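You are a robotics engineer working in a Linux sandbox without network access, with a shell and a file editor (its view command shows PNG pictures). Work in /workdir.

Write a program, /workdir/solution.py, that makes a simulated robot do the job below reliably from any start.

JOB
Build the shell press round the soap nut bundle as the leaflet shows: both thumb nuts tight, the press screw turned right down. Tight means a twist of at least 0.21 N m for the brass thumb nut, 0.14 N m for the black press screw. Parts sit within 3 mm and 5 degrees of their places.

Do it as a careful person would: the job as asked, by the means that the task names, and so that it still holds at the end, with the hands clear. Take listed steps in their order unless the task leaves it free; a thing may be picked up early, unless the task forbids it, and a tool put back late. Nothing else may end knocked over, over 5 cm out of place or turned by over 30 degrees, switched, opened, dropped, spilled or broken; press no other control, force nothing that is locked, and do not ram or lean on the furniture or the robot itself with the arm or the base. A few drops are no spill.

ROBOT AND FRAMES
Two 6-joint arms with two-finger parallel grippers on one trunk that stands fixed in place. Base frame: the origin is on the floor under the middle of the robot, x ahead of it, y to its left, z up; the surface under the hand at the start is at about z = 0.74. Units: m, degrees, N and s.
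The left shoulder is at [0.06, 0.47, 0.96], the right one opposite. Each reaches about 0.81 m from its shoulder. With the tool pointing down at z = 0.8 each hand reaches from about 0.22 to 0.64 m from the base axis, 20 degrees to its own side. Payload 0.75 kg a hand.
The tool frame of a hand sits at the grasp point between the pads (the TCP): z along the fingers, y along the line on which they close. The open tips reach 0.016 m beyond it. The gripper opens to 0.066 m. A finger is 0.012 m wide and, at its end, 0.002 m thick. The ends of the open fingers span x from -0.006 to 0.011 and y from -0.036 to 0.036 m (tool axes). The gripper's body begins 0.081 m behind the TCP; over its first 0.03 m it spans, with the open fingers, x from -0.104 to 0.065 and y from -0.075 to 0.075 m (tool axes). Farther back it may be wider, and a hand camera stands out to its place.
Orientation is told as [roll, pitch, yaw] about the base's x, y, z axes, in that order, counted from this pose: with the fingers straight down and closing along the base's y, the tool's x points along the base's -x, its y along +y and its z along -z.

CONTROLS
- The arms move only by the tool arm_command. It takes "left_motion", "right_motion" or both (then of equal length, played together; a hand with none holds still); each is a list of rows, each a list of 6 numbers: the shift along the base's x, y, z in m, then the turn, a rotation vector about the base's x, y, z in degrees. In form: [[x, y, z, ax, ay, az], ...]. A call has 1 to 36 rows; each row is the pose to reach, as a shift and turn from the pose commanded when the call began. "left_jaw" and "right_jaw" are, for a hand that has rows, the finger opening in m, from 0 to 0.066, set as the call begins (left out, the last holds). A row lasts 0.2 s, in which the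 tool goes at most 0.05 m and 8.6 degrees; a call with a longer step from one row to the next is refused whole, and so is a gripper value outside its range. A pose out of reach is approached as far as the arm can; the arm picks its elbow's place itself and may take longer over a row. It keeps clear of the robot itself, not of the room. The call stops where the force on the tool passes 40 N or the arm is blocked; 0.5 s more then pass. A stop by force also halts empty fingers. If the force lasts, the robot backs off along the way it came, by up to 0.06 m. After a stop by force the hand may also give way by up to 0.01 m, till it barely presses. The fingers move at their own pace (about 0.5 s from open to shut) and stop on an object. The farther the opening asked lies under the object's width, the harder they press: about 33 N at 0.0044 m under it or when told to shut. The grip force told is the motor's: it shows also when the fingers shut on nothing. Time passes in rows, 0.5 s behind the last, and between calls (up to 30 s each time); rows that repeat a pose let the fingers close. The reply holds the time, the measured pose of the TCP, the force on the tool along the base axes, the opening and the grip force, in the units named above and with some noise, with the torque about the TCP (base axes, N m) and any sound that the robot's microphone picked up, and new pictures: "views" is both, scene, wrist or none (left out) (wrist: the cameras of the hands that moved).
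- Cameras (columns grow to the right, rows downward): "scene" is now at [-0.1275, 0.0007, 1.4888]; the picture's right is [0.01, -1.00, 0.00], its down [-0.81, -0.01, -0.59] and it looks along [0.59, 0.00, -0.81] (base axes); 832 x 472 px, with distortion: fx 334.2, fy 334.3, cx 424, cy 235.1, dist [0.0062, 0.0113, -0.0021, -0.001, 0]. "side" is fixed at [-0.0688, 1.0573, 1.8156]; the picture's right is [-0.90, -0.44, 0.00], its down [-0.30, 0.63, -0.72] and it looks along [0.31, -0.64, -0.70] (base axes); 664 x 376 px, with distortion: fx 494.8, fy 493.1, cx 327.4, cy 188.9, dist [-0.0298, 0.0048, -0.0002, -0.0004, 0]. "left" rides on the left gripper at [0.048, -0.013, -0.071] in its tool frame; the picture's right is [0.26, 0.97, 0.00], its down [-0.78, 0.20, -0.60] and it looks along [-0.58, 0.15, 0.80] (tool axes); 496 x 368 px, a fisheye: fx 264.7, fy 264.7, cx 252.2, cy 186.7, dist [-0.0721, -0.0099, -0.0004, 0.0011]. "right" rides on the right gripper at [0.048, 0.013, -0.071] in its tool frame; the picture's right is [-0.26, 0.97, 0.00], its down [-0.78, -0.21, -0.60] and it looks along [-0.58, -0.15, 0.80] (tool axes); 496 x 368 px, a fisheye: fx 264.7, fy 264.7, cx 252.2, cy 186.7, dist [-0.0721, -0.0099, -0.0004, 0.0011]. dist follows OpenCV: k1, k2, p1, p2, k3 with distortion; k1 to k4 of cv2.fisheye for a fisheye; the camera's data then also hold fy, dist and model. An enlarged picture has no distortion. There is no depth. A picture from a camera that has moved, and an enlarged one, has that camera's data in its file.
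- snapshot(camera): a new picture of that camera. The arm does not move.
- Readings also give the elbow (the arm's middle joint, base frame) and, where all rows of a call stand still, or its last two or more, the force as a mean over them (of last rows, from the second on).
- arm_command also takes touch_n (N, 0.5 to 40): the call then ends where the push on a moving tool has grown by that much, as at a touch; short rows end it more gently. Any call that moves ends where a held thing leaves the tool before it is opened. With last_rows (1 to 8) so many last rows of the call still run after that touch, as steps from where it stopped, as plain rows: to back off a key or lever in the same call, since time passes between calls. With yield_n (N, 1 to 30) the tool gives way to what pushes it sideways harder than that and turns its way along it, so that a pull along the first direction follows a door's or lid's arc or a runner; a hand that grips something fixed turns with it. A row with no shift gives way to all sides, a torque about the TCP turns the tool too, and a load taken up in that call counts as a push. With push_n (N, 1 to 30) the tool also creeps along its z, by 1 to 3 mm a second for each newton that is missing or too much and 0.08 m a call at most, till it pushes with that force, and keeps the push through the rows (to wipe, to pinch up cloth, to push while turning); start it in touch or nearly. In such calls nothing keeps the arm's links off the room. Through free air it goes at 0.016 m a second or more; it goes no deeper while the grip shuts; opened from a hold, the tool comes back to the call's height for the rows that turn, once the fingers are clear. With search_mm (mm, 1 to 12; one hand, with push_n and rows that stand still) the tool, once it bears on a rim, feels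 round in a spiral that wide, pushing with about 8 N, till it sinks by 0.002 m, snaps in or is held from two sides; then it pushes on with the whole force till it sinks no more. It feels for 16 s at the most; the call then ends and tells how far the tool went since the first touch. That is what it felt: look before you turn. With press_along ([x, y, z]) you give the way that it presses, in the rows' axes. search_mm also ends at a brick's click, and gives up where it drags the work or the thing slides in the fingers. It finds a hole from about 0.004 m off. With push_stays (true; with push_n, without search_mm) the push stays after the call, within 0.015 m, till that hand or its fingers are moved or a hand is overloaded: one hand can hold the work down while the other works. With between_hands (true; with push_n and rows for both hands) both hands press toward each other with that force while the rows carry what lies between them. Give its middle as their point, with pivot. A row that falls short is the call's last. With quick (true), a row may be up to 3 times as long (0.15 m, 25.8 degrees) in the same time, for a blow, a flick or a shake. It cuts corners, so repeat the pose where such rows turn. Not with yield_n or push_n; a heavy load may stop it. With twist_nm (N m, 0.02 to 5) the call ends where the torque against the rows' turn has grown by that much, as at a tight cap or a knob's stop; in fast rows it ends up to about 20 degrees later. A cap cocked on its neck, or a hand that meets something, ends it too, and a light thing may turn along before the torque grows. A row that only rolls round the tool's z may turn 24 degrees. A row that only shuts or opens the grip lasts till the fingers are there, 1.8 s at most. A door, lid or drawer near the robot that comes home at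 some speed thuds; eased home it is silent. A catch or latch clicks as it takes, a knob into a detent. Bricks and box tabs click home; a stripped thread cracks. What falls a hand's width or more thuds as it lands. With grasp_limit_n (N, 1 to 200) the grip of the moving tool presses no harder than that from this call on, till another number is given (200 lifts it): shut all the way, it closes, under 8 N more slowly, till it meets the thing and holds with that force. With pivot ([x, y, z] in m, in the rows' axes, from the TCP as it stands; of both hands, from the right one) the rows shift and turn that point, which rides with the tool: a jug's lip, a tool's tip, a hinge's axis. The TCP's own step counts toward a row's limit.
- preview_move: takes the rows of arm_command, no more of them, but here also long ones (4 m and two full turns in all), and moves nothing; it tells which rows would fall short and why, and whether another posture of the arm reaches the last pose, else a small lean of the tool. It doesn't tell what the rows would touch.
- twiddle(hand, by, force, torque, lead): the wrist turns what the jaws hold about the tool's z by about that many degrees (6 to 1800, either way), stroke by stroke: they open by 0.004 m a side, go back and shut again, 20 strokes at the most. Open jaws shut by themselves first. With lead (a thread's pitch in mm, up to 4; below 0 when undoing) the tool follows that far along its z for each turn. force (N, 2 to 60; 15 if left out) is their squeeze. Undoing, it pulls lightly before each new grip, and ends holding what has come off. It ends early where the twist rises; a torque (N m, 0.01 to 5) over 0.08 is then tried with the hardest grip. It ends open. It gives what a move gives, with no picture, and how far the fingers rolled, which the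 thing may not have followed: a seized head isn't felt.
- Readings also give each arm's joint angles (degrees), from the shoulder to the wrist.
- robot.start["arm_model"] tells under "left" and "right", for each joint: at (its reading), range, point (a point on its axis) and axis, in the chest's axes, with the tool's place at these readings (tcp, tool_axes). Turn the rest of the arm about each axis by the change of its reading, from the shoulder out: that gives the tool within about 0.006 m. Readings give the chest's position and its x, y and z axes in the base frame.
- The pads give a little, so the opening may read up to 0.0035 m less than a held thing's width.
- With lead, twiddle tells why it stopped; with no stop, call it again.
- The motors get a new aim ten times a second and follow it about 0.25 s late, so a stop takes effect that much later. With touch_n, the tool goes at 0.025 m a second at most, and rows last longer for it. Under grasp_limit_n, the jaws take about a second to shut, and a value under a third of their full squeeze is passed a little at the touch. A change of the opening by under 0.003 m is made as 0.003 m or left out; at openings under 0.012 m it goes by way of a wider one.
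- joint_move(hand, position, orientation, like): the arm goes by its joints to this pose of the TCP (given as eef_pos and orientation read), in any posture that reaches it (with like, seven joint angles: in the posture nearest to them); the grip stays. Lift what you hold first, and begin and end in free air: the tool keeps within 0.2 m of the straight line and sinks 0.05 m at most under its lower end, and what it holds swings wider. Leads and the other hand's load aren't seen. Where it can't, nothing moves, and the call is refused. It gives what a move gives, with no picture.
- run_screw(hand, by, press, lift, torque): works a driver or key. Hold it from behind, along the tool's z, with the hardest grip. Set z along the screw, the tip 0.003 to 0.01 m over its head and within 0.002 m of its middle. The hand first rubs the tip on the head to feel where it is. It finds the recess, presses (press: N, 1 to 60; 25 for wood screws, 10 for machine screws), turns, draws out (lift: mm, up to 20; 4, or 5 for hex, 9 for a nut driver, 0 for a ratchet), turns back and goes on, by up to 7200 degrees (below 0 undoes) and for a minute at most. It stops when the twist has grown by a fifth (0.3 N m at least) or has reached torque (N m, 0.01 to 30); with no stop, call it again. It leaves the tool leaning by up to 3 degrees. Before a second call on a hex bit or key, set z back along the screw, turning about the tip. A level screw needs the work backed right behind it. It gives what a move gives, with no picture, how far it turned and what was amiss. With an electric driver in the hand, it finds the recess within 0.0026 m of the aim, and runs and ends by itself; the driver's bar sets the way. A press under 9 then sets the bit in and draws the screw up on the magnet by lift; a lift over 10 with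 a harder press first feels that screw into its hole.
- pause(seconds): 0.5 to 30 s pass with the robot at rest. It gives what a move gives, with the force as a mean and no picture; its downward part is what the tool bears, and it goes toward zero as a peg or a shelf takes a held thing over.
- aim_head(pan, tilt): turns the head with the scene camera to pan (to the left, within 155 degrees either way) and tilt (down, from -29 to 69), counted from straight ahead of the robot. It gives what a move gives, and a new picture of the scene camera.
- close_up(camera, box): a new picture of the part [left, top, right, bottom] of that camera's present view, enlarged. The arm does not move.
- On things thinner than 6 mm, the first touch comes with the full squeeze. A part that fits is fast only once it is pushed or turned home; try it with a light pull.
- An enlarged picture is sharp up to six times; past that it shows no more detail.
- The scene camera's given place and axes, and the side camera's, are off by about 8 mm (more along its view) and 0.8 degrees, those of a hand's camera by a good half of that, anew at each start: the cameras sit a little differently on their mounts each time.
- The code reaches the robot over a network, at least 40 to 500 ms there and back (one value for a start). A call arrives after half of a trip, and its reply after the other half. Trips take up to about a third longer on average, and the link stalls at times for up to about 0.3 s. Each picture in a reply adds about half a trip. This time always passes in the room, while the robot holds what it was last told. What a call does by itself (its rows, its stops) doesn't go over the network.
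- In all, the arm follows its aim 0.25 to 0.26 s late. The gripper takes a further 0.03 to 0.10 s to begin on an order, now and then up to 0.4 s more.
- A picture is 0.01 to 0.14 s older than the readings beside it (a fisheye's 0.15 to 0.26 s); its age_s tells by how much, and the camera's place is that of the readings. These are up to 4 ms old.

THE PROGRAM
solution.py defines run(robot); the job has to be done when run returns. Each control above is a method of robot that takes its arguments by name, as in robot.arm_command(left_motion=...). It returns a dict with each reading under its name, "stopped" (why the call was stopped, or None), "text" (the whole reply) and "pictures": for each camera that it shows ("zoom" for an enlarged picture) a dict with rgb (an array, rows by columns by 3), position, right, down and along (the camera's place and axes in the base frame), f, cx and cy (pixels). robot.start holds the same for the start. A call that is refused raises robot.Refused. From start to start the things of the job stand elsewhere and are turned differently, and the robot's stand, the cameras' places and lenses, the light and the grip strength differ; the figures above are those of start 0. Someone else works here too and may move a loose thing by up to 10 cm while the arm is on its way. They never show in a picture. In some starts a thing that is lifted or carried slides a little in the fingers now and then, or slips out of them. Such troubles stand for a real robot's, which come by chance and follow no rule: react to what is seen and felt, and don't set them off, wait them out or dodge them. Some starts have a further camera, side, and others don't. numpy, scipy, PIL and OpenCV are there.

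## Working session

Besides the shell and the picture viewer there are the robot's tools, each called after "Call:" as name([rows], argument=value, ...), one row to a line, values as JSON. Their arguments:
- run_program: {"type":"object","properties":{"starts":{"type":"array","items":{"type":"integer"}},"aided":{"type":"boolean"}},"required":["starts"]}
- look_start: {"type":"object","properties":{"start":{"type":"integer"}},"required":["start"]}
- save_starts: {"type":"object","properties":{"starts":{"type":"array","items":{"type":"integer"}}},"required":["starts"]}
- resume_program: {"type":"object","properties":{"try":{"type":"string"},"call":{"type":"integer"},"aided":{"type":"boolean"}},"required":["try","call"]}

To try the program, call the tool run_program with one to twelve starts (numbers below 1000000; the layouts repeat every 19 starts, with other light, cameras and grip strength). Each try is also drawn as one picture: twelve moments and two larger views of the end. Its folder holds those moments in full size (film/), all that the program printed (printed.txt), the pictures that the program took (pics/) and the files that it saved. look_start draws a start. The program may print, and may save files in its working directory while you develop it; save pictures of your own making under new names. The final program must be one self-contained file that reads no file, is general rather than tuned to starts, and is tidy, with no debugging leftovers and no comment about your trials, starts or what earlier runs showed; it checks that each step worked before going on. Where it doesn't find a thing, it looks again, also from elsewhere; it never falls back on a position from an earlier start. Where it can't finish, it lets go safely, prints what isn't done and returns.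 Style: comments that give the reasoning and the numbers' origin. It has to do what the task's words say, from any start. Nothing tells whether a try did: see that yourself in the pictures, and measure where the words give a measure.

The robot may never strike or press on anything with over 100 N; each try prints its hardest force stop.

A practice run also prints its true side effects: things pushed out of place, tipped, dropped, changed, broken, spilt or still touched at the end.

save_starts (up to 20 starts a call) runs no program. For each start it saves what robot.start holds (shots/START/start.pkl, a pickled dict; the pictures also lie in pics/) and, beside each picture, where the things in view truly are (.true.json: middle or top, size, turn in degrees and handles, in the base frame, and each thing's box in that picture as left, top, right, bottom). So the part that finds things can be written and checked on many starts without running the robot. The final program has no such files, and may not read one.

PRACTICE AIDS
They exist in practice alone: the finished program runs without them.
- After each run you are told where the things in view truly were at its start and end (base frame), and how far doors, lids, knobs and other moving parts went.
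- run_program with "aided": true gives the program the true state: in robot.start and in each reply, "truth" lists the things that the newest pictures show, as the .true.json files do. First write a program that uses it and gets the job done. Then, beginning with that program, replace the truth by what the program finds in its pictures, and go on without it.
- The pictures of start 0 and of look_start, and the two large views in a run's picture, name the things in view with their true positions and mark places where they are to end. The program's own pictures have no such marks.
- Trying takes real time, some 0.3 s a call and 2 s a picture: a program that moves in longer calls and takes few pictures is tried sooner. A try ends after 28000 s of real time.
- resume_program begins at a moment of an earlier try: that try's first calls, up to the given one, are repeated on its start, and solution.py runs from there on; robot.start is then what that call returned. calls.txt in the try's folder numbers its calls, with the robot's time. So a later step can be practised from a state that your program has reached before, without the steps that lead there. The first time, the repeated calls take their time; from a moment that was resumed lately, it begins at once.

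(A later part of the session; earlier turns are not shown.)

View /workdir/runs/014_start0/film.png

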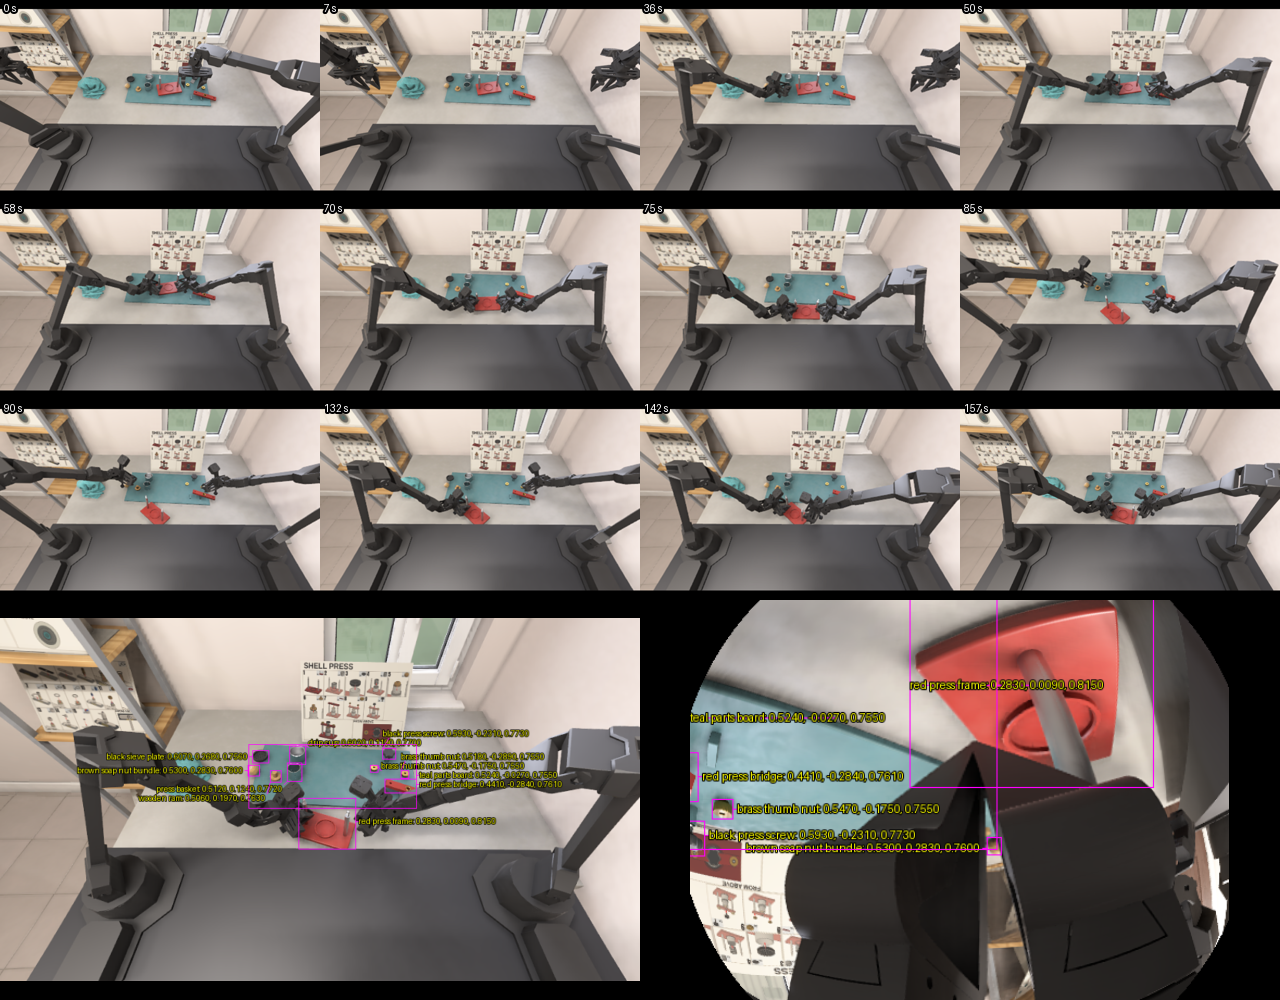

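```bash
cd /workdir && wc -l src/*.py && cat build.sh dev.sh && cat exp/wrap.py
```

```text
  155 src/arm.py
  212 src/cell.py
  209 src/find.py
  211 src/fit.py
  336 src/geom.py
  374 src/job.py
  135 src/kin.py
  101 src/parts.py
 1733 total
#!/bin/sh
# build.sh extra...   -> solution.py
cd /workdir && cat src/geom.py src/parts.py src/fit.py src/find.py src/kin.py src/arm.py "$@" > solution.py && python3 -m py_compile solution.py && wc -l solution.py
#!/bin/sh
# dev.sh [run ck code]  -> solution.py with the logging wrapper
cd /workdir && ./build.sh src/cell.py src/job.py exp/wrap.py
if [ -n "$1" ]; then printf 'RESUME = ("%s", %s, """%s""")\n' "$1" "$2" "$3" >> solution.py; fi


# ---- development wrapper (not part of the final program) ----
import os, pickle, time, traceback, glob
np.set_printoptions(precision=1, suppress=True, linewidth=200)
_LOG = open('log.txt', 'w')
_N = [0]; _T = [0.0]; _JOB = [None]; _TRUTH = {}
os.makedirs('looks', exist_ok=True)
_U = np.repeat([MM, DEG], 3)
def log(*a): print('%3d %4.0f' % (_N[0], _T[0]), *a, file=_LOG, flush=True)
def _ps(b): return '%s t%.1f' % (b.position / MM, angle_between(b.axis, UP) / DEG) + ('' if b.shape.round else ' y%.1f' % (heading(b.pose[:, 0]) / DEG))

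def _state(J):
    c = J.cell; bodies = [c.board, c.frame] + c.parts
    def par(b): return None if b.parent is None else 'frame' if b.parent is c.frame else [a.name for a in J.arms if a.hand is b.parent][0]
    return dict(bodies=[(b.local.copy(), par(b), {k: v for k, v in vars(b).items() if isinstance(v, (bool, int, float))}) for b in bodies],
                arms=[dict(cam=a.camera.local, seen=a.error.seen, expected=a.expected, slack=a.slack, read=a.read, opening=a.opening,
                           held=a.held and c.parts.index(a.held)) for a in J.arms],
                head={k: v for k, v in (J.eyes.head or {}).items() if k != 'rgb'}, head_pose=J.eyes.head_pose, n=_N[0])
def _restore(J, s):
    c = J.cell
    for b, (local, par, attrs) in zip([c.board, c.frame] + c.parts, s['bodies']):
        b.parent = None if par is None else c.frame if par == 'frame' else [a.hand for a in J.arms if a.name == par][0]
        b.local = local
        for k in ('found', 'fitted', 'started', 'tight'):
            if k in attrs: setattr(b, k, attrs[k])
    for a, d in zip(J.arms, s['arms']):
        a.camera.local, a.error.seen, a.expected, a.slack = d['cam'], list(d['seen']), d['expected'], d['slack']
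        a.error.solve(); a.held = None if d['held'] is None else c.parts[d['held']]
        a.read = d['read']; a.hand.pose = a.error.true(a.read); a.opening = d['opening']
        for f, side in zip(a.fingers, (1, -1)): f.local = pose((0, side * a.opening / 2, 0))
    J.eyes.head, J.eyes.head_pose = s['head'], s['head_pose']; _N[0] = s['n']

def _hook(cls, name, before=None, after=None):
    if not hasattr(cls, name): return
    f = getattr(cls, name)
    def g(self, *a, **k):
        ctx = before(self, *a, **k) if before else None
        try: r = f(self, *a, **k)
        except Setback as e:
            if not getattr(e, 'logged', 0): log('!! SETBACK in', name, ':', e); e.logged = 1
            if after and name == 'look': after(self, None, ctx, *a, **k)
            raise
        if after: after(self, r, ctx, *a, **k)
        return r
    setattr(cls, name, g)

_PICS = []
def _call_after(M, r, ctx, control, **k):
    _N[0] += 1; _T[0] = r.get('t', _T[0]) or _T[0]
    for t in r.get('truth') or []:
        if isinstance(t, dict): _TRUTH.setdefault(_N[0], []).append(t)
    if control in ('snapshot', 'close_up'): _PICS.extend(r['pictures'].values()); return
    s = ''
    for a in M.arms:
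        if a.name + '_motion' in k or k.get('hand') == a.name:
            s += ' %s %s o%.1f F%s' % (a.name[0], a.hand.position / MM, a.opening / MM, np.array(r[a.name + '_ft_force']).round())
            if a.held: s += ' %s%s' % (a.held.name[:3], (inv(_JOB[0].cell.frame.pose @ a.held.seat) @ a.held.pose)[:3, 3] / MM)
    log('  ', control[:7], s, r.get('stopped') or '')
    if control == 'twiddle' or r.get('stopped'):
        log('     ', {x: y for x, y in k.items() if 'motion' not in x}, ' / '.join(l for l in r['text'].split('\n') if not any(w in l for w in ('chest', 'elbow', 'eef', 'head pan', 'opening', 'orientation', 'ft_force'))))
_hook(Motion, 'call', after=_call_after)

def _overlay(pic, cam, bodies, scenery):
    im = np.ascontiguousarray(pic.rgb[..., ::-1]).astype(np.uint8)
    for t in Fit([(pic, cam)], bodies, {}, scenery).traces(5):
        o, w = pic.edges_across(t.pixels, t.normals, 5)
        ok = (w * (np.abs(o) < np.hypot(0.9, 0.3e-3 * t.scale)[:, None])).max(1) > 0.2
        for p, g in zip(t.pixels, ok): cv2.circle(im, (int(p[0] * 16), int(p[1] * 16)), 14, (0, 255, 0) if g else (255, 0, 255), -1, cv2.LINE_AA, 4)
    return im
def _look_before(E, arm, focus=None, *a, **k):
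    _PICS.clear(); s = focus or arm.held
    return arm.hand.pose, s and (s.local if s is arm.held else s.pose), _state(_JOB[0])
def _look_after(E, r, ctx, arm, focus=None, *a, **k):
    c = E.cell; s = focus or arm.held; pics = [Picture(p) for p in _PICS]
    if not pics: return
    pickle.dump((ctx[2], arm.name, focus and ([c.board, c.frame] + c.parts).index(focus), _PICS), open('looks/%03d.pkl' % _N[0], 'wb'))
    v = [(p, arm.camera) for p in pics]
    m = 'LOOK %s d%s sup %.2f/%d' % (arm.name[0], difference(arm.hand.pose, ctx[0]) / _U, *Fit(v[:1], c.standing(), {}, c.scenery()).support())
    if s:
        d = difference(s.local if s is arm.held else s.pose, ctx[1]) / _U
        m += ' | %s sup %.2f/%d d%s %s' % (s.name, *support_of(v[-1:], s, c.scenery()), d, _ps(s) if s is not arm.held else '')
        if s.parent is c.frame: o = inv(s.seat) @ s.local; m += ' seat%s t%.1f' % (o[:3, 3] / MM, angle_between(o[:3, 2], UP) / DEG)
    log(m)
    ims = [_overlay(p, arm.camera, c.standing() + ([arm.held] if arm.held else []), c.scenery()) for p in pics]
    cv2.imwrite('looks/%03d.jpg' % _N[0], np.hstack([cv2.resize(i, (i.shape[1] * 368 // i.shape[0], 368), interpolation=cv2.INTER_AREA) for i in ims]))
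_hook(Eyes, 'look', _look_before, _look_after)
def _survey_before(E, *a, **k): _PICS.clear(); return _state(_JOB[0])
def _survey_after(E, r, ctx, *a, **k):
    c = E.cell
    pickle.dump((ctx, _PICS), open('looks/%03d_survey.pkl' % _N[0], 'wb'))
    log('SURVEY', ' | '.join(b.name[:3] + (_ps(b) if getattr(b, 'found', 1) else ' MISSING') for b in [c.frame] + c.parts if not getattr(b, 'fitted', 0)))
_hook(Eyes, 'survey', _survey_before, _survey_after)
_hook(Eyes, 'calibrate', lambda E, a: a.camera.local, lambda E, r, ctx, a: log('MOUNT', a.name, difference(a.camera.local, ctx) / _U))
_hook(Cell, 'plan', None, lambda C, r, ctx, part, *a, **k: log('PLAN', part.name, r[0].name, r[1], None if r[3] is None else r[3][:3, 3] / MM))
def _mark(name):
    def before(J, *a, **k):
        log('==', name, *[x.name for x in a if hasattr(x, 'name')])
        pickle.dump(_state(J), open('ck_%03d.pkl' % _N[0], 'wb'))
    _hook(Job, name, before)
for _n in ('bring_frame', 'take_posts', 'drag', 'fit', 'pick', 'set_down', 'insert', 'release', 'screw_on', 'check_seated', 'recover', 'finish'): _mark(_n)
def _settle_after(J, r, ctx, arm, T, within, point=PAD, **k):
    log('   settled', (apply(arm.hand.pose, point) - apply(T, point)) @ T[:3, :3] / MM, 'rot', difference(arm.hand.pose, T)[3:] / DEG)
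_hook(Job, 'settle', None, _settle_after)

RESUME = None
def run(robot):
    t0 = time.time()
    if RESUME:
        first = pickle.load(open('/workdir/runs/%s/start.pkl' % RESUME[0], 'rb'))
        real = robot
        class Shim:
            start = first
            def __getattr__(self, n): return getattr(real, n)
        robot = Shim()
    pickle.dump(robot.start, open('start.pkl', 'wb'))
    J = _JOB[0] = Job(robot)
    try:
        if RESUME:
            _restore(J, pickle.load(open('/workdir/runs/%s/ck_%03d.pkl' % RESUME[:2], 'rb')))
            exec(RESUME[2], globals(), {'J': J, 'c': J.cell, 'left': J.arms[0], 'right': J.arms[1]})
        else:
            J.run()
    except Exception:
        log(traceback.format_exc()); print('EXC', traceback.format_exc().strip().split('\n')[-1])
    print('fitted', sum(p.fitted for p in J.cell.parts), 'real %.0f s' % (time.time() - t0))
```

```bash
cd /workdir && cat src/job.py
```

```text
# ----------------------------------------------------------------------------
# Seeing
# ----------------------------------------------------------------------------

class Eyes:
    """Keeps the cell's picture of the world true, with the head camera and the hands' cameras."""

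    def __init__(self, motion, cell):
        self.motion, self.cell = motion, cell
        self.head = self.head_pose = None

    def close_up(self, camera, box):
        return self.motion.call('close_up', camera=camera, box=[int(v) for v in box])['pictures']['zoom']

    def calibrate(self, arm):
        """Finds where the camera sits on the hand, from the outline of the fingers."""
        views = [(Picture(self.close_up(arm.name, (120, 70, 390, 290))), arm.camera)]
        fit = Fit(views, arm.fingers, {arm.camera: freedom(5, 0.45)}, []).search().refine(4)
        if fit.support()[0] < 0.5:
            fit.undo()
            raise Setback('the %s camera does not show its fingers' % arm.name)

    def survey(self):
        """Looks over the table with the head camera; both hands must be out of its way."""
        cell, first = self.cell, self.head_pose is None
        if first:
            self.head = self.motion.call('aim_head', pan=0, tilt=54)['pictures']['scene']
            self.motion.call('pause', seconds=0.5)
        # Four overlapping close-ups cover the work area at 2.7 times the camera's own resolution.
        middles = [np.array([self.head['cx'], self.head['cy']]) + self.head['f'] * np.array(at)
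                   for at in itertools.product((-0.3, 0.3), (-0.14, 0.19))]
        half = self.head['f'] * np.array([0.31, 0.176])
        survey = Survey(mosaic([self.close_up('scene', (*(m - half), *(m + half))) for m in middles]))
        if first:
            if not survey.find_board(cell.board):
                raise Setback('the parts board is not in sight')
        else:
            survey.camera.pose = self.head_pose
            survey.locate_camera([cell.board], cell.standing())
        self.head_pose = survey.camera.pose
        scenery = cell.standing()
        if not first and fit_part(survey.view_of(cell.frame), cell.frame, scenery, cell.board, 6, 2, 4) > 0.6:
            survey.strike_out(cell.frame)
        elif survey.find([cell.frame], cell.board, [cell.board]):
            raise Setback('the frame is not in sight')
        for part in cell.parts:
            if part.found and not part.fitted:
                part.hang_on(None)
                part.found = fit_part(survey.view_of(part), part, scenery, cell.board, 3, 6, 10) > 0.75
            if part.found:
                survey.strike_out(part)
        wanted = [part for part in cell.parts if not part.found]
        missing = survey.find(wanted, cell.board, cell.standing())
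        for part in wanted:
            part.found = part not in missing

    def look(self, arm, focus=None):
        """Finds where the hand truly is among the things in view, and what it holds or is about to take."""
        cell = self.cell
        picture = Picture(self.motion.call('snapshot', camera=arm.name)['pictures'][arm.name])
        views = [(picture, arm.camera)]
        landmarks, doubt = cell.standing(), arm.error.doubt(arm.read)
        Fit(views, landmarks, {arm.hand: doubt}, cell.scenery()).search().refine()
        subject = focus or arm.held
        if subject:
            middle = apply(inv(arm.camera.pose), subject.middle)
            half = np.clip(1.2 * subject.shape.radius / np.linalg.norm(middle) * picture.focal[0], 60, 130)
            centre = np.clip(picture.project(middle), half, picture.size - half)
            views.append((Picture(self.close_up(arm.name, (*(centre - half), *(centre + half)))), arm.camera))
        if arm.held:
            self.find_in_hand(arm, views)
        if focus and self.find_focus(focus, views) < 0.6:
            raise Setback('the %s is not where it was' % focus.name)
        # At last everything at once, as the head camera left each thing a millimetre or so off.
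        free = {arm.hand: doubt}
        for body in landmarks[1:]:
            if body.parent is None:
                free[body] = freedom((1, 1, 0.3), (0, 0, 0 if body.shape.round else 0.7))
            elif body.shape.round:
                free[body] = freedom((0.4, 0.4, 0.3))
        fit = Fit(views, landmarks, free, cell.scenery())
        fit.covariance *= 0.3 ** 2
        if fit.refine().support()[0] < 0.45:
            fit.undo()
            raise Setback('the %s camera does not show what it should' % arm.name)
        arm.error.learn(arm.read, arm.hand.pose, doubt @ fit.posterior[:6, :6] @ doubt.T)
        return views

    def find_focus(self, body, views):
        if body.parent is None:
            return fit_part(views[-1:], body, self.cell.scenery(), self.cell.board, 4, 2 if body.name == 'frame' else 8, 6)
        spin = {'bridge': 1, 'screw': 20}.get(body.name, 0)
        free = freedom((1.5, 1.5, 2), (3, 3, spin), body.pose[:3, :3], body.middle - body.position)
        return Fit(views[-1:], [body], {body: free}, self.cell.scenery()).search().refine().support()[0]

    def find_in_hand(self, arm, views):
        """A part mostly sits as it was taken, but it may have slid along the pads or swung between them."""
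        part, pad = arm.held, apply(arm.hand.pose, PAD)
        offers, before = [], part.local
        for loose in (1, 3):
            part.local = before
            free = freedom((1.2 * loose, 0.7, 1.2 * loose), (1.5, 2.5 * loose, 1.5), arm.hand.pose[:3, :3], pad - part.position)
            fit = Fit(views[-1:], [part], {part: free}, self.cell.scenery()).search().refine()
            offers.append((fit.support()[0] - 0.02 * loose, part.local))
            if offers[-1][0] > 0.8:
                break
        support, part.local = max(offers, key=lambda offer: offer[0])
        if support < 0.45:
            raise Setback('the %s does not show in the hand' % part.name)


# ----------------------------------------------------------------------------
# The job
# ----------------------------------------------------------------------------

class Job:
    # The frame stands out of reach of an upright hand. Here, between the robot and the board, both arms
    # reach over it, and the right one over both posts.
    STATION = np.array([0.277, -0.025])

    def __init__(self, robot):
        self.motion = Motion(robot)
        self.arms = self.motion.arms
        self.cell = Cell(self.arms)
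        self.eyes = Eyes(self.motion, self.cell)

    # Moving about

    def rest_pose(self, arm):
        return pose((0.25, -0.5 * arm.side, 1.05), DOWN)

    def park(self, arms):
        for arm in arms:
            if np.linalg.norm(arm.hand.position - self.rest_pose(arm)[:3, 3]) > 0.05:
                self.travel(arm, self.rest_pose(arm))

    def travel(self, arm, T, opening=None):
        path = self.cell.route(arm, T, max(arm.opening, opening or 0))
        self.motion.follow({arm: path}, speed=0.7 if arm.held else 1.0, jaws=opening, hold=2)
        self.check_hold(arm)

    def check_hold(self, arm):
        part = arm.held
        if part and not -7 * MM < arm.opening - part.width < 5 * MM:
            self.let_go_of(arm).found = False
            raise Setback('the %s is not in the %s hand' % (part.name, arm.name))

    def let_go_of(self, arm):
        part, arm.held = arm.held, None
        part.hang_on(None)
        return part

    def settle(self, arm, T, within, point=PAD, tries=5):
        """Brings a point of the hand to its place at T; within is the miss allowed along each tool axis in mm."""
        self.motion.move(arm, T, speed=0.3, hold=1)
        for number in range(tries):
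            miss = (apply(arm.hand.pose, point) - apply(T, point)) @ T[:3, :3] / MM
            if np.linalg.norm(miss / within) < 1 + 0.15 * number:
                break
            self.motion.peck(arm, T, -T[:3, 2] * 5 * MM)

    def prepare(self):
        self.motion.follow({arm: [arm.joints_for(self.rest_pose(arm))] for arm in self.arms}, jaws=45 * MM, hold=3)
        for arm in self.arms:
            self.eyes.calibrate(arm)
        self.eyes.survey()

    # Step 1: the frame

    def frame_goal(self):
        """The frame at the station with its posts side by side, clear of parts that jut out over the board."""
        cell, offers = self.cell, []
        axes = about_z(math.copysign(math.pi / 2, heading(cell.frame.pose[:, 0])))
        for aside in (0, 0.015, -0.015, 0.03):
            trial = Body('trial', cell.frame.shape, pose((*(self.STATION + (0, aside)), TABLE), axes))
            offers.append((min([gap(trial, part) for part in cell.standing()[2:]] + [15 * MM]), trial.pose))
        return max(offers, key=lambda offer: offer[0])[1]

    def bring_frame(self):
        for _ in range(5):
            goal = self.frame_goal()
            miss = difference(goal, self.cell.frame.pose)
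            if np.linalg.norm(miss[:2]) < 14 * MM and abs(miss[5]) < 15 * DEG and np.abs(miss[3:5]).max() < DEG:
                return
            self.drag(self.take_posts(), goal)
            self.park(self.arms)
            self.eyes.survey()
        raise Setback('the frame does not come to where the arms can work on it')

    def take_posts(self):
        """Grips a post with each hand, or with one if the other does not reach."""
        cell, (left, right) = self.cell, self.arms
        grips = {(arm, post): cell.post_grips(cell.frame.pose, arm, post)[:8] for arm in self.arms for post in (1, -1)}
        offers = []
        for post in (1, -1):
            for (cost, way), (other_cost, other_way) in itertools.product(grips[left, post], grips[right, -post]):
                # The left hand takes the post that lies more to the left, so that the frame has least to turn.
                offers.append((cost + other_cost - 10 * post * cell.frame.pose[1, 0], {left: way, right: other_way}))
        ways = next((ways for _, ways in sorted(offers, key=lambda offer: offer[0]) if self.hands_apart(ways)), None)
        if ways is None:
            offers = [(cost, {arm: way}) for (arm, _), found in grips.items() for cost, way in found]
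            if not offers:
                raise Setback('no hand reaches a post of the frame')
            ways = min(offers, key=lambda offer: offer[0])[1]
        for arm, way in ways.items():
            for back in (90 * MM, 40 * MM):
                T = post_grip(cell.frame.pose, arm, *way) @ pose((0, 0, -back))
                self.travel(arm, T, 40 * MM) if back > 50 * MM else self.motion.move(arm, T, speed=0.5, hold=2)
                self.eyes.look(arm, cell.frame if back < 50 * MM else None)
            self.settle(arm, post_grip(cell.frame.pose, arm, *way), (3, 2, 3))
        self.motion.jaws(ways, 0.0)
        if not all(8 * MM < arm.opening < 17 * MM for arm in ways):
            raise Setback('a hand missed its post')
        return ways

    def hands_apart(self, ways):
        left, right = (arm.stand_ins(post_grip(self.cell.frame.pose, arm, *way), 40 * MM) for arm, way in ways.items())
        return min(gap(a, b) for a in left for b in right) > 20 * MM

    def drag(self, ways, goal):
        """Slides the frame towards the goal. The soft arms trail their command, so they are led by an imagined
        frame that is moved on by what the real one still lacks."""
        frame, arms = self.cell.frame, list(ways)
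        start = frame.pose
        led = start.copy()
        offsets = {arm: arm.hand.position - post_grip(start, arm, *way)[:3, 3] for arm, way in ways.items()}
        for _ in range(20 if len(arms) == 2 else 3):
            lack = difference(goal, frame.pose) * (1, 1, 0, 0, 0, len(arms) == 2)
            lead = difference(led, frame.pose)
            if np.linalg.norm(lack[:2]) < 5 * MM or np.linalg.norm(lead[:2]) > 50 * MM:
                break
            share = min(1, 30 * MM / np.linalg.norm(lack[:2]))
            turn = np.clip(lack[5] * min(1, 2 * share), *(np.array([-20, 20]) * DEG - lead[5]))
            led = nudged(led, np.r_[lack[:3] * share, 0, 0, turn])
            led[2, 3] += (frame.position[2] - led[2, 3])
            self.motion.follow({arm: arm.straight(shifted(post_grip(led, arm, *way), offsets[arm]))
                                for arm, way in ways.items()}, speed=0.3, touching=True)
            if not all(8 * MM < arm.opening < 17 * MM for arm in arms):
                break
            posts = {way[0]: arm.hand.position - offsets[arm] for arm, way in ways.items()}
            axes = about_z(heading(posts[1] - posts[-1])) if len(arms) == 2 else start[:3, :3]
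            middle = np.mean([at - post * POST * axes[:, 0] for post, at in posts.items()], axis=0)
            frame.pose = pose((*middle[:2], surface(self.cell.board, middle)), axes)
        self.motion.relax(arms)
        self.motion.jaws(arms, 40 * MM)
        self.motion.follow({arm: arm.straight(arm.hand.pose @ pose((0, 0, -70 * MM))) for arm in arms}, speed=0.5)

    # Steps 2 to 9: the parts

    def pick(self, arm, part, lean, T):
        def grip():
            place = part.like(part.pose, planned)
            return place @ grasp

        self.park([other for other in self.arms if other is not arm])
        grasp = part.grasp(0, lean)
        planned = T @ inv(grasp)
        # How far back the fingertips are clear of the part.
        clear = PAD[2] + 9 * MM - apply(inv(grasp), part.shape.skin[np.abs(part.shape.skin[:, 0]) < 35 * MM])[:, 2].min() - 10 * MM
        self.travel(arm, grip() @ pose((0, 0, -clear - 40 * MM)), part.opening)
        self.eyes.look(arm, part)
        self.motion.move(arm, grip() @ pose((0, 0, -clear - 4 * MM)), speed=0.4, hold=2)
        self.eyes.look(arm, part)
        spare = (part.opening - part.width) / 2 / MM
        self.settle(arm, grip() @ pose((0, 0, -clear)), (3, spare / 3, 4))
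        self.settle(arm, grip(), (1.6, 2, 1.5) if part.lean else (0.9, 1, 1.5))
        self.motion.jaws([arm], 0.0)
        part.hang_on(arm.hand)
        arm.held, part.fitted = part, False
        self.check_hold(arm)
        self.motion.move(arm, arm.linkage.drawn_in(shifted(arm.hand.pose, UP * 35 * MM), 0.985), speed=0.3, hold=1)
        self.check_hold(arm)

    def hand_for(self, arm, place, planned):
        """The hand's pose, turned as planned, that brings the held part to the place."""
        part = arm.held
        return part.like(place, planned @ part.local) @ inv(part.local)

    def set_down(self, arm, place, planned):
        part = arm.held
        self.travel(arm, shifted(self.hand_for(arm, place, planned), UP * 25 * MM))
        self.eyes.look(arm)
        self.settle(arm, shifted(self.hand_for(arm, place, planned), UP * 6 * MM), (3, 3, 3))
        self.motion.move(arm, shifted(self.hand_for(arm, place, planned), -UP * 3 * MM), speed=0.1, touching=True, hold=1)
        self.release(arm)
        self.eyes.look(arm, part)

    def release(self, arm):
        self.check_hold(arm)
        self.motion.relax([arm])
        part = self.let_go_of(arm)
        self.motion.jaws([arm], min(part.width + 14 * MM, Arm.OPEN))
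        self.back_off(arm, part)

    def back_off(self, arm, part):
        T = arm.hand.pose @ pose((0, 0, part.grip - part.top - 25 * MM))
        self.motion.move(arm, arm.linkage.drawn_in(T, 0.985), speed=0.25, hold=2)

    def height(self, part):
        return (inv(self.cell.frame.pose @ part.seat) @ part.pose)[2, 3]

    def insert(self, arm, planned):
        """Brings the held part over its seat and into its mate, trying again where it lands on the rim."""
        cell, part = self.cell, arm.held

        def at(height, aside=(0, 0)):
            seat = cell.frame.pose @ part.seat
            return self.hand_for(arm, shifted(seat, np.r_[aside, height]), planned)

        self.travel(arm, at(part.entry + 14 * MM))
        self.eyes.look(arm)
        final = cell.release_place(part)[2, 3] - (cell.frame.pose @ part.seat)[2, 3]
        for number in range(10):
            aside = np.zeros(2) if number < 3 else 1.1 * MM * np.array([math.cos(2.4 * number), math.sin(2.4 * number)])
            self.settle(arm, at(part.entry + 4 * MM, aside), (0.9, 0.9, 2.5), part.local[:3, 3], tries=3)
            if number % 3 == 0:
                self.eyes.look(arm)
                self.settle(arm, at(part.entry + 3 * MM, aside), (0.9, 0.9, 2.5), part.local[:3, 3], tries=3)
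            self.motion.move(arm, at(max(part.entry - 8 * MM, final - 4 * MM), aside), speed=0.1, touching=True, hold=1)
            self.check_hold(arm)
            if self.height(part) < max(part.entry - 3 * MM, final + 1 * MM):
                if part.entry - final > 7 * MM:
                    self.motion.move(arm, at(final - (0 if part.name == 'bundle' else 3 * MM)), speed=0.15, touching=True, hold=1)
                if self.height(part) < final + 3 * MM:
                    return
        raise Setback('the %s does not go into its place' % part.name)

    def check_seated(self, arm, part):
        part.hang_on(self.cell.frame)
        if part.name == 'bundle':
            part.local = part.seat
        self.eyes.look(arm, part)
        off = inv(part.seat) @ part.local
        if np.linalg.norm(off[:3, 3]) > 2.5 * MM or angle_between(off[:3, 2], UP) > 4 * DEG:
            raise Setback('the %s does not sit right' % part.name)
        part.fitted = True

    def screw_on(self, arm):
        part = arm.held
        lead, torque = (1.25, 0.3) if part.name == 'nut' else (1.75, 0.2)
        for _ in range(5):
            reply = self.motion.call('twiddle', hand=arm.name, by=1080, torque=torque, lead=lead)
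            if reply['stopped'] or self.height(part) < 1 * MM:
                break
        self.let_go_of(arm)
        arm.expected, arm.slack = arm.joints, np.zeros(6)
        self.back_off(arm, part)

    def fit(self, part):
        if not part.found:
            raise Setback('the %s is not in sight' % part.name)
        for _ in range(3):
            arm, lean, T, place, planned = self.cell.plan(part)
            self.pick(arm, part, lean, T)
            if place is not None:
                self.set_down(arm, place, planned)
                continue
            self.insert(arm, planned)
            self.release(arm) if part.lean else self.screw_on(arm)
            return self.check_seated(arm, part)
        raise Setback('the %s does not come to hand' % part.name)

    def run(self):
        self.prepare()
        self.bring_frame()
        for part in self.cell.parts:
            self.fit(part)
        self.park(self.arms)


def run(robot):
    Job(robot).run()
```

```bash
cd /workdir && cat src/arm.py src/kin.py
```

```text
class Arm:
    """One arm with its gripper and camera. Poses are true ones, in the head camera's world, unless called read."""

    OPEN = 66 * MM

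    def __init__(self, name, start):
        self.name, self.side = name, 1 if name == 'right' else -1
        self.linkage = Linkage(start['arm_model'][name], pose(start['chest position'], np.transpose(start['chest axes'])))
        self.error = ReadingError(self.linkage)
        self.hand = Body('hand', palm_shape(self.side))
        self.fingers = [Body('finger', finger_shape(side), parent=self.hand) for side in (1, -1)]
        self.forearm = Shape().tube(0, 35, 0, self.linkage.fore / MM)
        self.held = None
        self.update(start)
        self.expected = self.joints  # where the present command leaves the joints on average, if the hand is free
        self.slack = np.zeros(6)     # how far the command lies beyond that, within the friction bands
        self.camera = Body('camera', place=inv(self.read) @ Picture(start['pictures'][name]).told, parent=self.hand)

    def update(self, reply):
        turn = Rotation.from_euler('xyz', reply[self.name + '_orientation'], degrees=True).as_matrix()
        self.read = pose(reply[self.name + '_eef_pos'], turn @ DOWN)
        self.hand.pose = self.error.true(self.read)
        self.opening = reply[self.name + '_opening']
        for finger, side in zip(self.fingers, (1, -1)):
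            finger.local = pose((0, side * self.opening / 2, 0))

    @property
    def joints(self):
        return self.linkage.angles(self.read)

    def joints_for(self, T):
        return self.linkage.angles(self.error.read(T))

    def strain(self, T):
        """How awkward a pose is for the arm; infinite if it is out of reach."""
        if self.linkage.stretch(T) > 1.02:
            return math.inf
        read = nudged(T, difference(T, self.error.true(T)))
        stretch = self.linkage.stretch(read)
        roll, bend, spin = np.abs(self.linkage.angles(read)[3:]) / DEG
        # Near the straight arm and the straight wrist, small moves take large turns of the joints.
        if stretch > 0.982 or roll > 70 or spin > 160 or not 7 < bend < 115:
            return math.inf
        return ((max(stretch - 0.92, 0) / 0.05) ** 2 + (roll / 45) ** 2 + (spin / 160) ** 2
                + (max(25 - bend, 0) / 12) ** 2)

    def stand_ins(self, T, opening, load=None):
        """Copies of hand, fingers, forearm and load (a shape and its place in the hand) for the hand at T."""
        _, axes, points = self.linkage.chain(self.linkage.angles(T))
        bodies = [Body('hand', self.hand.shape, T), Body('forearm', self.forearm, pose(points[2], swing(UP, axes[3])))]
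        bodies += [Body('finger', finger.shape, T @ pose((0, side * opening / 2, 0)))
                   for finger, side in zip(self.fingers, (1, -1))]
        return bodies + ([Body('load', load[0], T @ load[1])] if load else [])

    def straight(self, T, start=None):
        """Joint angles along a straight line to T."""
        first = self.linkage.forward(self.expected) if start is None else self.error.read(start)
        change = difference(self.error.read(T), first)
        count = 1 + int(np.linalg.norm(change[:3]) / 0.02)
        return [self.linkage.angles(nudged(first, change * (k + 1) / count)) for k in range(count)]

    def commands(self, path, speed):
        """The poses to command, row by row, to take the joints through path, and the slack that they leave.

        A joint only moves once its command is beyond its friction band, so each joint is commanded that
        much ahead in the way that it goes. The rows start and end gently.
        """
        path = np.array([self.expected] + list(path))
        poses = [self.linkage.forward(q) for q in path]
        # At full speed a row is 36 mm or 7 degrees, which leaves room for the play within the robot's limits.
        steps = [max(np.linalg.norm(d[:3]) / 0.036, np.linalg.norm(d[3:]) / (7 * DEG), np.abs(turn).max() / (15 * DEG))
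                 for d, turn in zip(map(difference, poses[1:], poses), np.diff(path, axis=0))]
        way = np.r_[0, np.cumsum(steps)] / speed + 1e-9 * np.arange(len(path))
        count = math.ceil(way[-1] + min(2, 2 * way[-1]))
        pace = np.minimum(np.minimum(np.arange(count) + 1, count - np.arange(count)), 3)
        reached, slack = path[0], self.slack
        poses = [self.linkage.forward(reached + slack)]
        for s in np.cumsum(pace) / pace.sum() * way[-1]:
            q = np.array([np.interp(s, way, angle) for angle in path.T])
            play = self.linkage.play(q)
            reached, slack = q, np.clip(slack + 5 * (q - reached), -play, play)
            last, change = poses[-1], difference(self.linkage.forward(reached + slack), poses[-1])
            pieces = math.ceil(max(np.linalg.norm(change[:3]) / 0.049, np.linalg.norm(change[3:]) / (8.4 * DEG), 0.1))
            poses += [nudged(last, change * (k + 1) / pieces) for k in range(pieces)]
        return poses, slack


class Motion:
    """Sends the arms' moves and keeps their readings up to date."""

    def __init__(self, robot):
        self.robot = robot
        self.arms = [Arm(name, robot.start) for name in ('left', 'right')]

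    def call(self, control, **arguments):
        reply = getattr(self.robot, control)(**arguments)
        if 'left_eef_pos' in reply:
            for arm in self.arms:
                arm.update(reply)
        return reply

    def send(self, poses, jaws=None, hold=0, views=None, **options):
        """Commands each arm's poses, the first of which stands for its present command."""
        count = max(len(p) for p in poses.values()) + hold
        poses = {arm: p + p[-1:] * (count - len(p)) for arm, p in poses.items()}
        # Rows count from their call's start, and twenty of them stay under half a turn.
        for first in range(0, count - 1, 20):
            arguments = dict(options, **({'views': views} if views and first + 21 >= count else {}))
            for arm, p in poses.items():
                rows = [difference(T, p[first]) / np.repeat([1, DEG], 3) for T in p[first + 1:first + 21]]
                arguments[arm.name + '_motion'] = np.round(rows, 6).tolist()
                if jaws is not None and first == 0:
                    arguments[arm.name + '_jaw'] = float(np.clip(jaws, 0, Arm.OPEN))
            reply = self.call('arm_command', **arguments)
            if reply['stopped']:
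                for arm in poses:
                    arm.expected, arm.slack = arm.joints, np.zeros(6)
                raise Setback('a move was stopped: ' + str(reply['stopped']))
        return reply

    def follow(self, paths, speed=1.0, touching=False, **options):
        """Takes arms along paths of joint angles. touching: something may hold the hand back."""
        plans = {arm: arm.commands(path, speed) for arm, path in paths.items()}
        before = {arm: arm.read for arm in paths}
        reply = self.send({arm: plan[0] for arm, plan in plans.items()}, **options)
        for arm, path in paths.items():
            # Each stop scatters by about 0.6 mm, so after a short move only half of the miss is put right.
            travelled = np.linalg.norm(difference(arm.read, before[arm]) * np.repeat([1, 0.2], 3))
            trust = 0 if touching else min(0.45 + travelled / 0.15, 0.85)
            arm.expected, arm.slack = path[-1] + trust * (arm.joints - path[-1]), plans[arm][1]
        return reply

    def move(self, arm, T, **options):
        return self.follow({arm: arm.straight(T)}, **options)

    def peck(self, arm, T, back, **options):
        """Comes at T afresh from so far back, so that the joints always stop on the same side of their play."""
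        start = shifted(T, back)
        return self.follow({arm: arm.straight(start) + arm.straight(T, start)}, speed=0.15, hold=1, **options)

    def jaws(self, arms, opening, **options):
        return self.send({arm: [arm.read] for arm in arms}, jaws=opening, hold=3, **options)

    def relax(self, arms):
        """Takes the command back to where the hand is, so that it neither pushes nor springs away when let go."""
        poses, before = {}, {arm: arm.joints for arm in arms}
        for arm, now in before.items():
            command = arm.expected + arm.slack
            count = 2 + int(np.abs(command - now).max() / DEG)
            poses[arm] = [arm.linkage.forward(q) for q in np.linspace(command, now, count)]
        self.send(poses, hold=1)
        for arm, now in before.items():
            arm.expected, arm.slack = now, np.zeros(6)


# ----------------------------------------------------------------------------
# The arms
# ----------------------------------------------------------------------------

class Setback(Exception):
    """A step did not go as it should."""


def about_y(angle):
    c, s = math.cos(angle), math.sin(angle)
    return np.array([[c, 0, s], [0, 1, 0], [-s, 0, c]])


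def about_z(angle):
    c, s = math.cos(angle), math.sin(angle)
    return np.array([[c, -s, 0], [s, c, 0], [0, 0, 1]])


def tool_axes(azimuth, lean=0.0, roll=0.0):
    """Fingers leaning out of the vertical towards azimuth, then rolled about their own axis."""
    return about_z(azimuth) @ about_y(-lean) @ about_z(roll) @ DOWN


class Linkage:
    """Shoulder yaw and pitch, elbow, forearm roll, wrist pitch and tool roll, from the robot's arm model."""

    def __init__(self, model, chest):
        points = apply(chest, model['point'])
        self.shoulder, elbow, wrist = points[1], points[3], points[5]
        self.upper = np.linalg.norm(elbow - self.shoulder)
        self.fore = np.linalg.norm(wrist - elbow)
        self.hand = np.linalg.norm(apply(chest, model['tcp']) - wrist)

    def span(self, T):
        """From the shoulder to the wrist."""
        return T[:3, 3] - self.hand * T[:3, 2] - self.shoulder

    def stretch(self, T):
        return np.linalg.norm(self.span(T)) / (self.upper + self.fore)

    def drawn_in(self, T, stretch):
        """T, moved level towards the shoulder if it would stretch the arm more than that."""
        span = self.span(T)
        room = math.sqrt(max((stretch * (self.upper + self.fore)) ** 2 - span[2] ** 2, 0.01))
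        return shifted(T, -unit(span * (1, 1, 0)) * max(np.linalg.norm(span[:2]) - room, 0))

    def angles(self, T):
        span, a, b = self.span(T), self.upper, self.fore
        c = np.clip(np.linalg.norm(span), 0.1, 0.999 * (a + b))
        pitch = angle_between(span, UP) - math.acos((a * a + c * c - b * b) / (2 * a * c))
        elbow = math.acos((c * c - a * a - b * b) / (2 * a * b))
        rest = (about_z(heading(span)) @ about_y(pitch + elbow)).T @ T[:3, :3]
        side = 1 if rest[0, 2] >= 0 else -1  # of the two wrist postures, the one with less forearm roll
        roll, bend = heading(side * rest[:, 2]), side * angle_between(rest[:, 2], UP)
        return np.array([heading(span), pitch, elbow, roll, bend,
                         heading(((about_z(roll) @ about_y(bend)).T @ rest)[:, 0])])

    def chain(self, q):
        """The tool's pose, the joints' axes, and a point on each axis."""
        yawed = about_z(q[0])
        forearm = yawed @ about_y(q[1] + q[2]) @ about_z(q[3])
        tool = forearm @ about_y(q[4]) @ about_z(q[5])
        elbow = self.shoulder + self.upper * (yawed @ about_y(q[1]))[:, 2]
        wrist = elbow + self.fore * forearm[:, 2]
        axes = np.array([UP, yawed[:, 1], yawed[:, 1], forearm[:, 2], forearm[:, 1], tool[:, 2]])
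        points = np.array([self.shoulder, self.shoulder, elbow, wrist, wrist, wrist])
        return pose(wrist + self.hand * tool[:, 2], tool), axes, points

    def forward(self, q):
        return self.chain(q)[0]

    def jacobian(self, q):
        T, axes, points = self.chain(q)
        return np.c_[np.cross(axes, T[:3, 3] - points), axes].T

    def play(self, q):
        """Half the width of each joint's friction band; the shoulder's grows with the weight it holds out."""
        out = self.upper * math.sin(q[1]) + self.fore * math.sin(q[1] + q[2])
        return np.array([0.08, max(1.5 * out - 0.05, 0.3), 0.2, 0.15, 0.08, 0.05]) * DEG


class ReadingError:
    """Where the hand truly is, given what the motors read, learnt from looks at known things.

    A Gaussian process: fixed offsets of the joints and of the head camera's world, which carry over
    to any posture, and a rest that holds only near the posture where it was seen.
    """

    JOINTS = np.array([0.5, 0.8, 1.0, 1.5, 1.5, 2.5]) * DEG
    REST = np.repeat([1.5 * MM, 0.35 * DEG], 3)

    def __init__(self, linkage):
        self.linkage = linkage
        self.seen = []  # the read pose, the error found there and its covariance
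        self.solve()

    def causes(self, read):
        world = freedom((10, 10, 2), (0.1, 0.1, 0.8), about=-read[:3, 3])
        return np.c_[self.linkage.jacobian(self.linkage.angles(read)) * self.JOINTS, world]

    def kernel(self, read):
        apart = (((self.poses[:, :3, 3] - read[:3, 3]) / 0.2) ** 2
                 + ((self.poses[:, :3, 2] - read[:3, 2]) / 0.7) ** 2).sum(axis=1)
        return self.causes(read) @ self.all_causes.T + np.kron(np.exp(-0.5 * apart), np.diag(self.REST ** 2))

    def solve(self):
        self.poses = np.array([read for read, _, _ in self.seen]).reshape(-1, 4, 4)
        self.all_causes = np.vstack([np.zeros((0, 12))] + [self.causes(read) for read in self.poses])
        gram = np.vstack([np.zeros((0, len(self.all_causes)))] + [self.kernel(read) for read in self.poses])
        for k, (_, _, covariance) in enumerate(self.seen):
            # Older looks were at other things, whose own places are a little off; the newest one rules.
            aged = np.diag(self.REST ** 2) * (0.4 if k < len(self.seen) - 1 else 0.001)
            gram[6 * k:6 * k + 6, 6 * k:6 * k + 6] += covariance + aged
        self.precision = np.linalg.inv(gram)
        self.weights = self.precision @ np.ravel([error for _, error, _ in self.seen])

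    def learn(self, read, true, covariance):
        self.seen = self.seen[-29:] + [(read, difference(true, read), covariance)]
        self.solve()

    def true(self, read):
        return nudged(read, self.kernel(read) @ self.weights)

    def read(self, true):
        read = true
        for _ in range(3):
            read = nudged(read, difference(true, self.true(read)))
        return read

    def doubt(self, read):
        """How far the true pose may be from the predicted one, as columns of one-sigma changes."""
        causes, kernel = self.causes(read), self.kernel(read)
        return np.linalg.cholesky(causes @ causes.T + np.diag(2 * self.REST ** 2) - kernel @ self.precision @ kernel.T)
```

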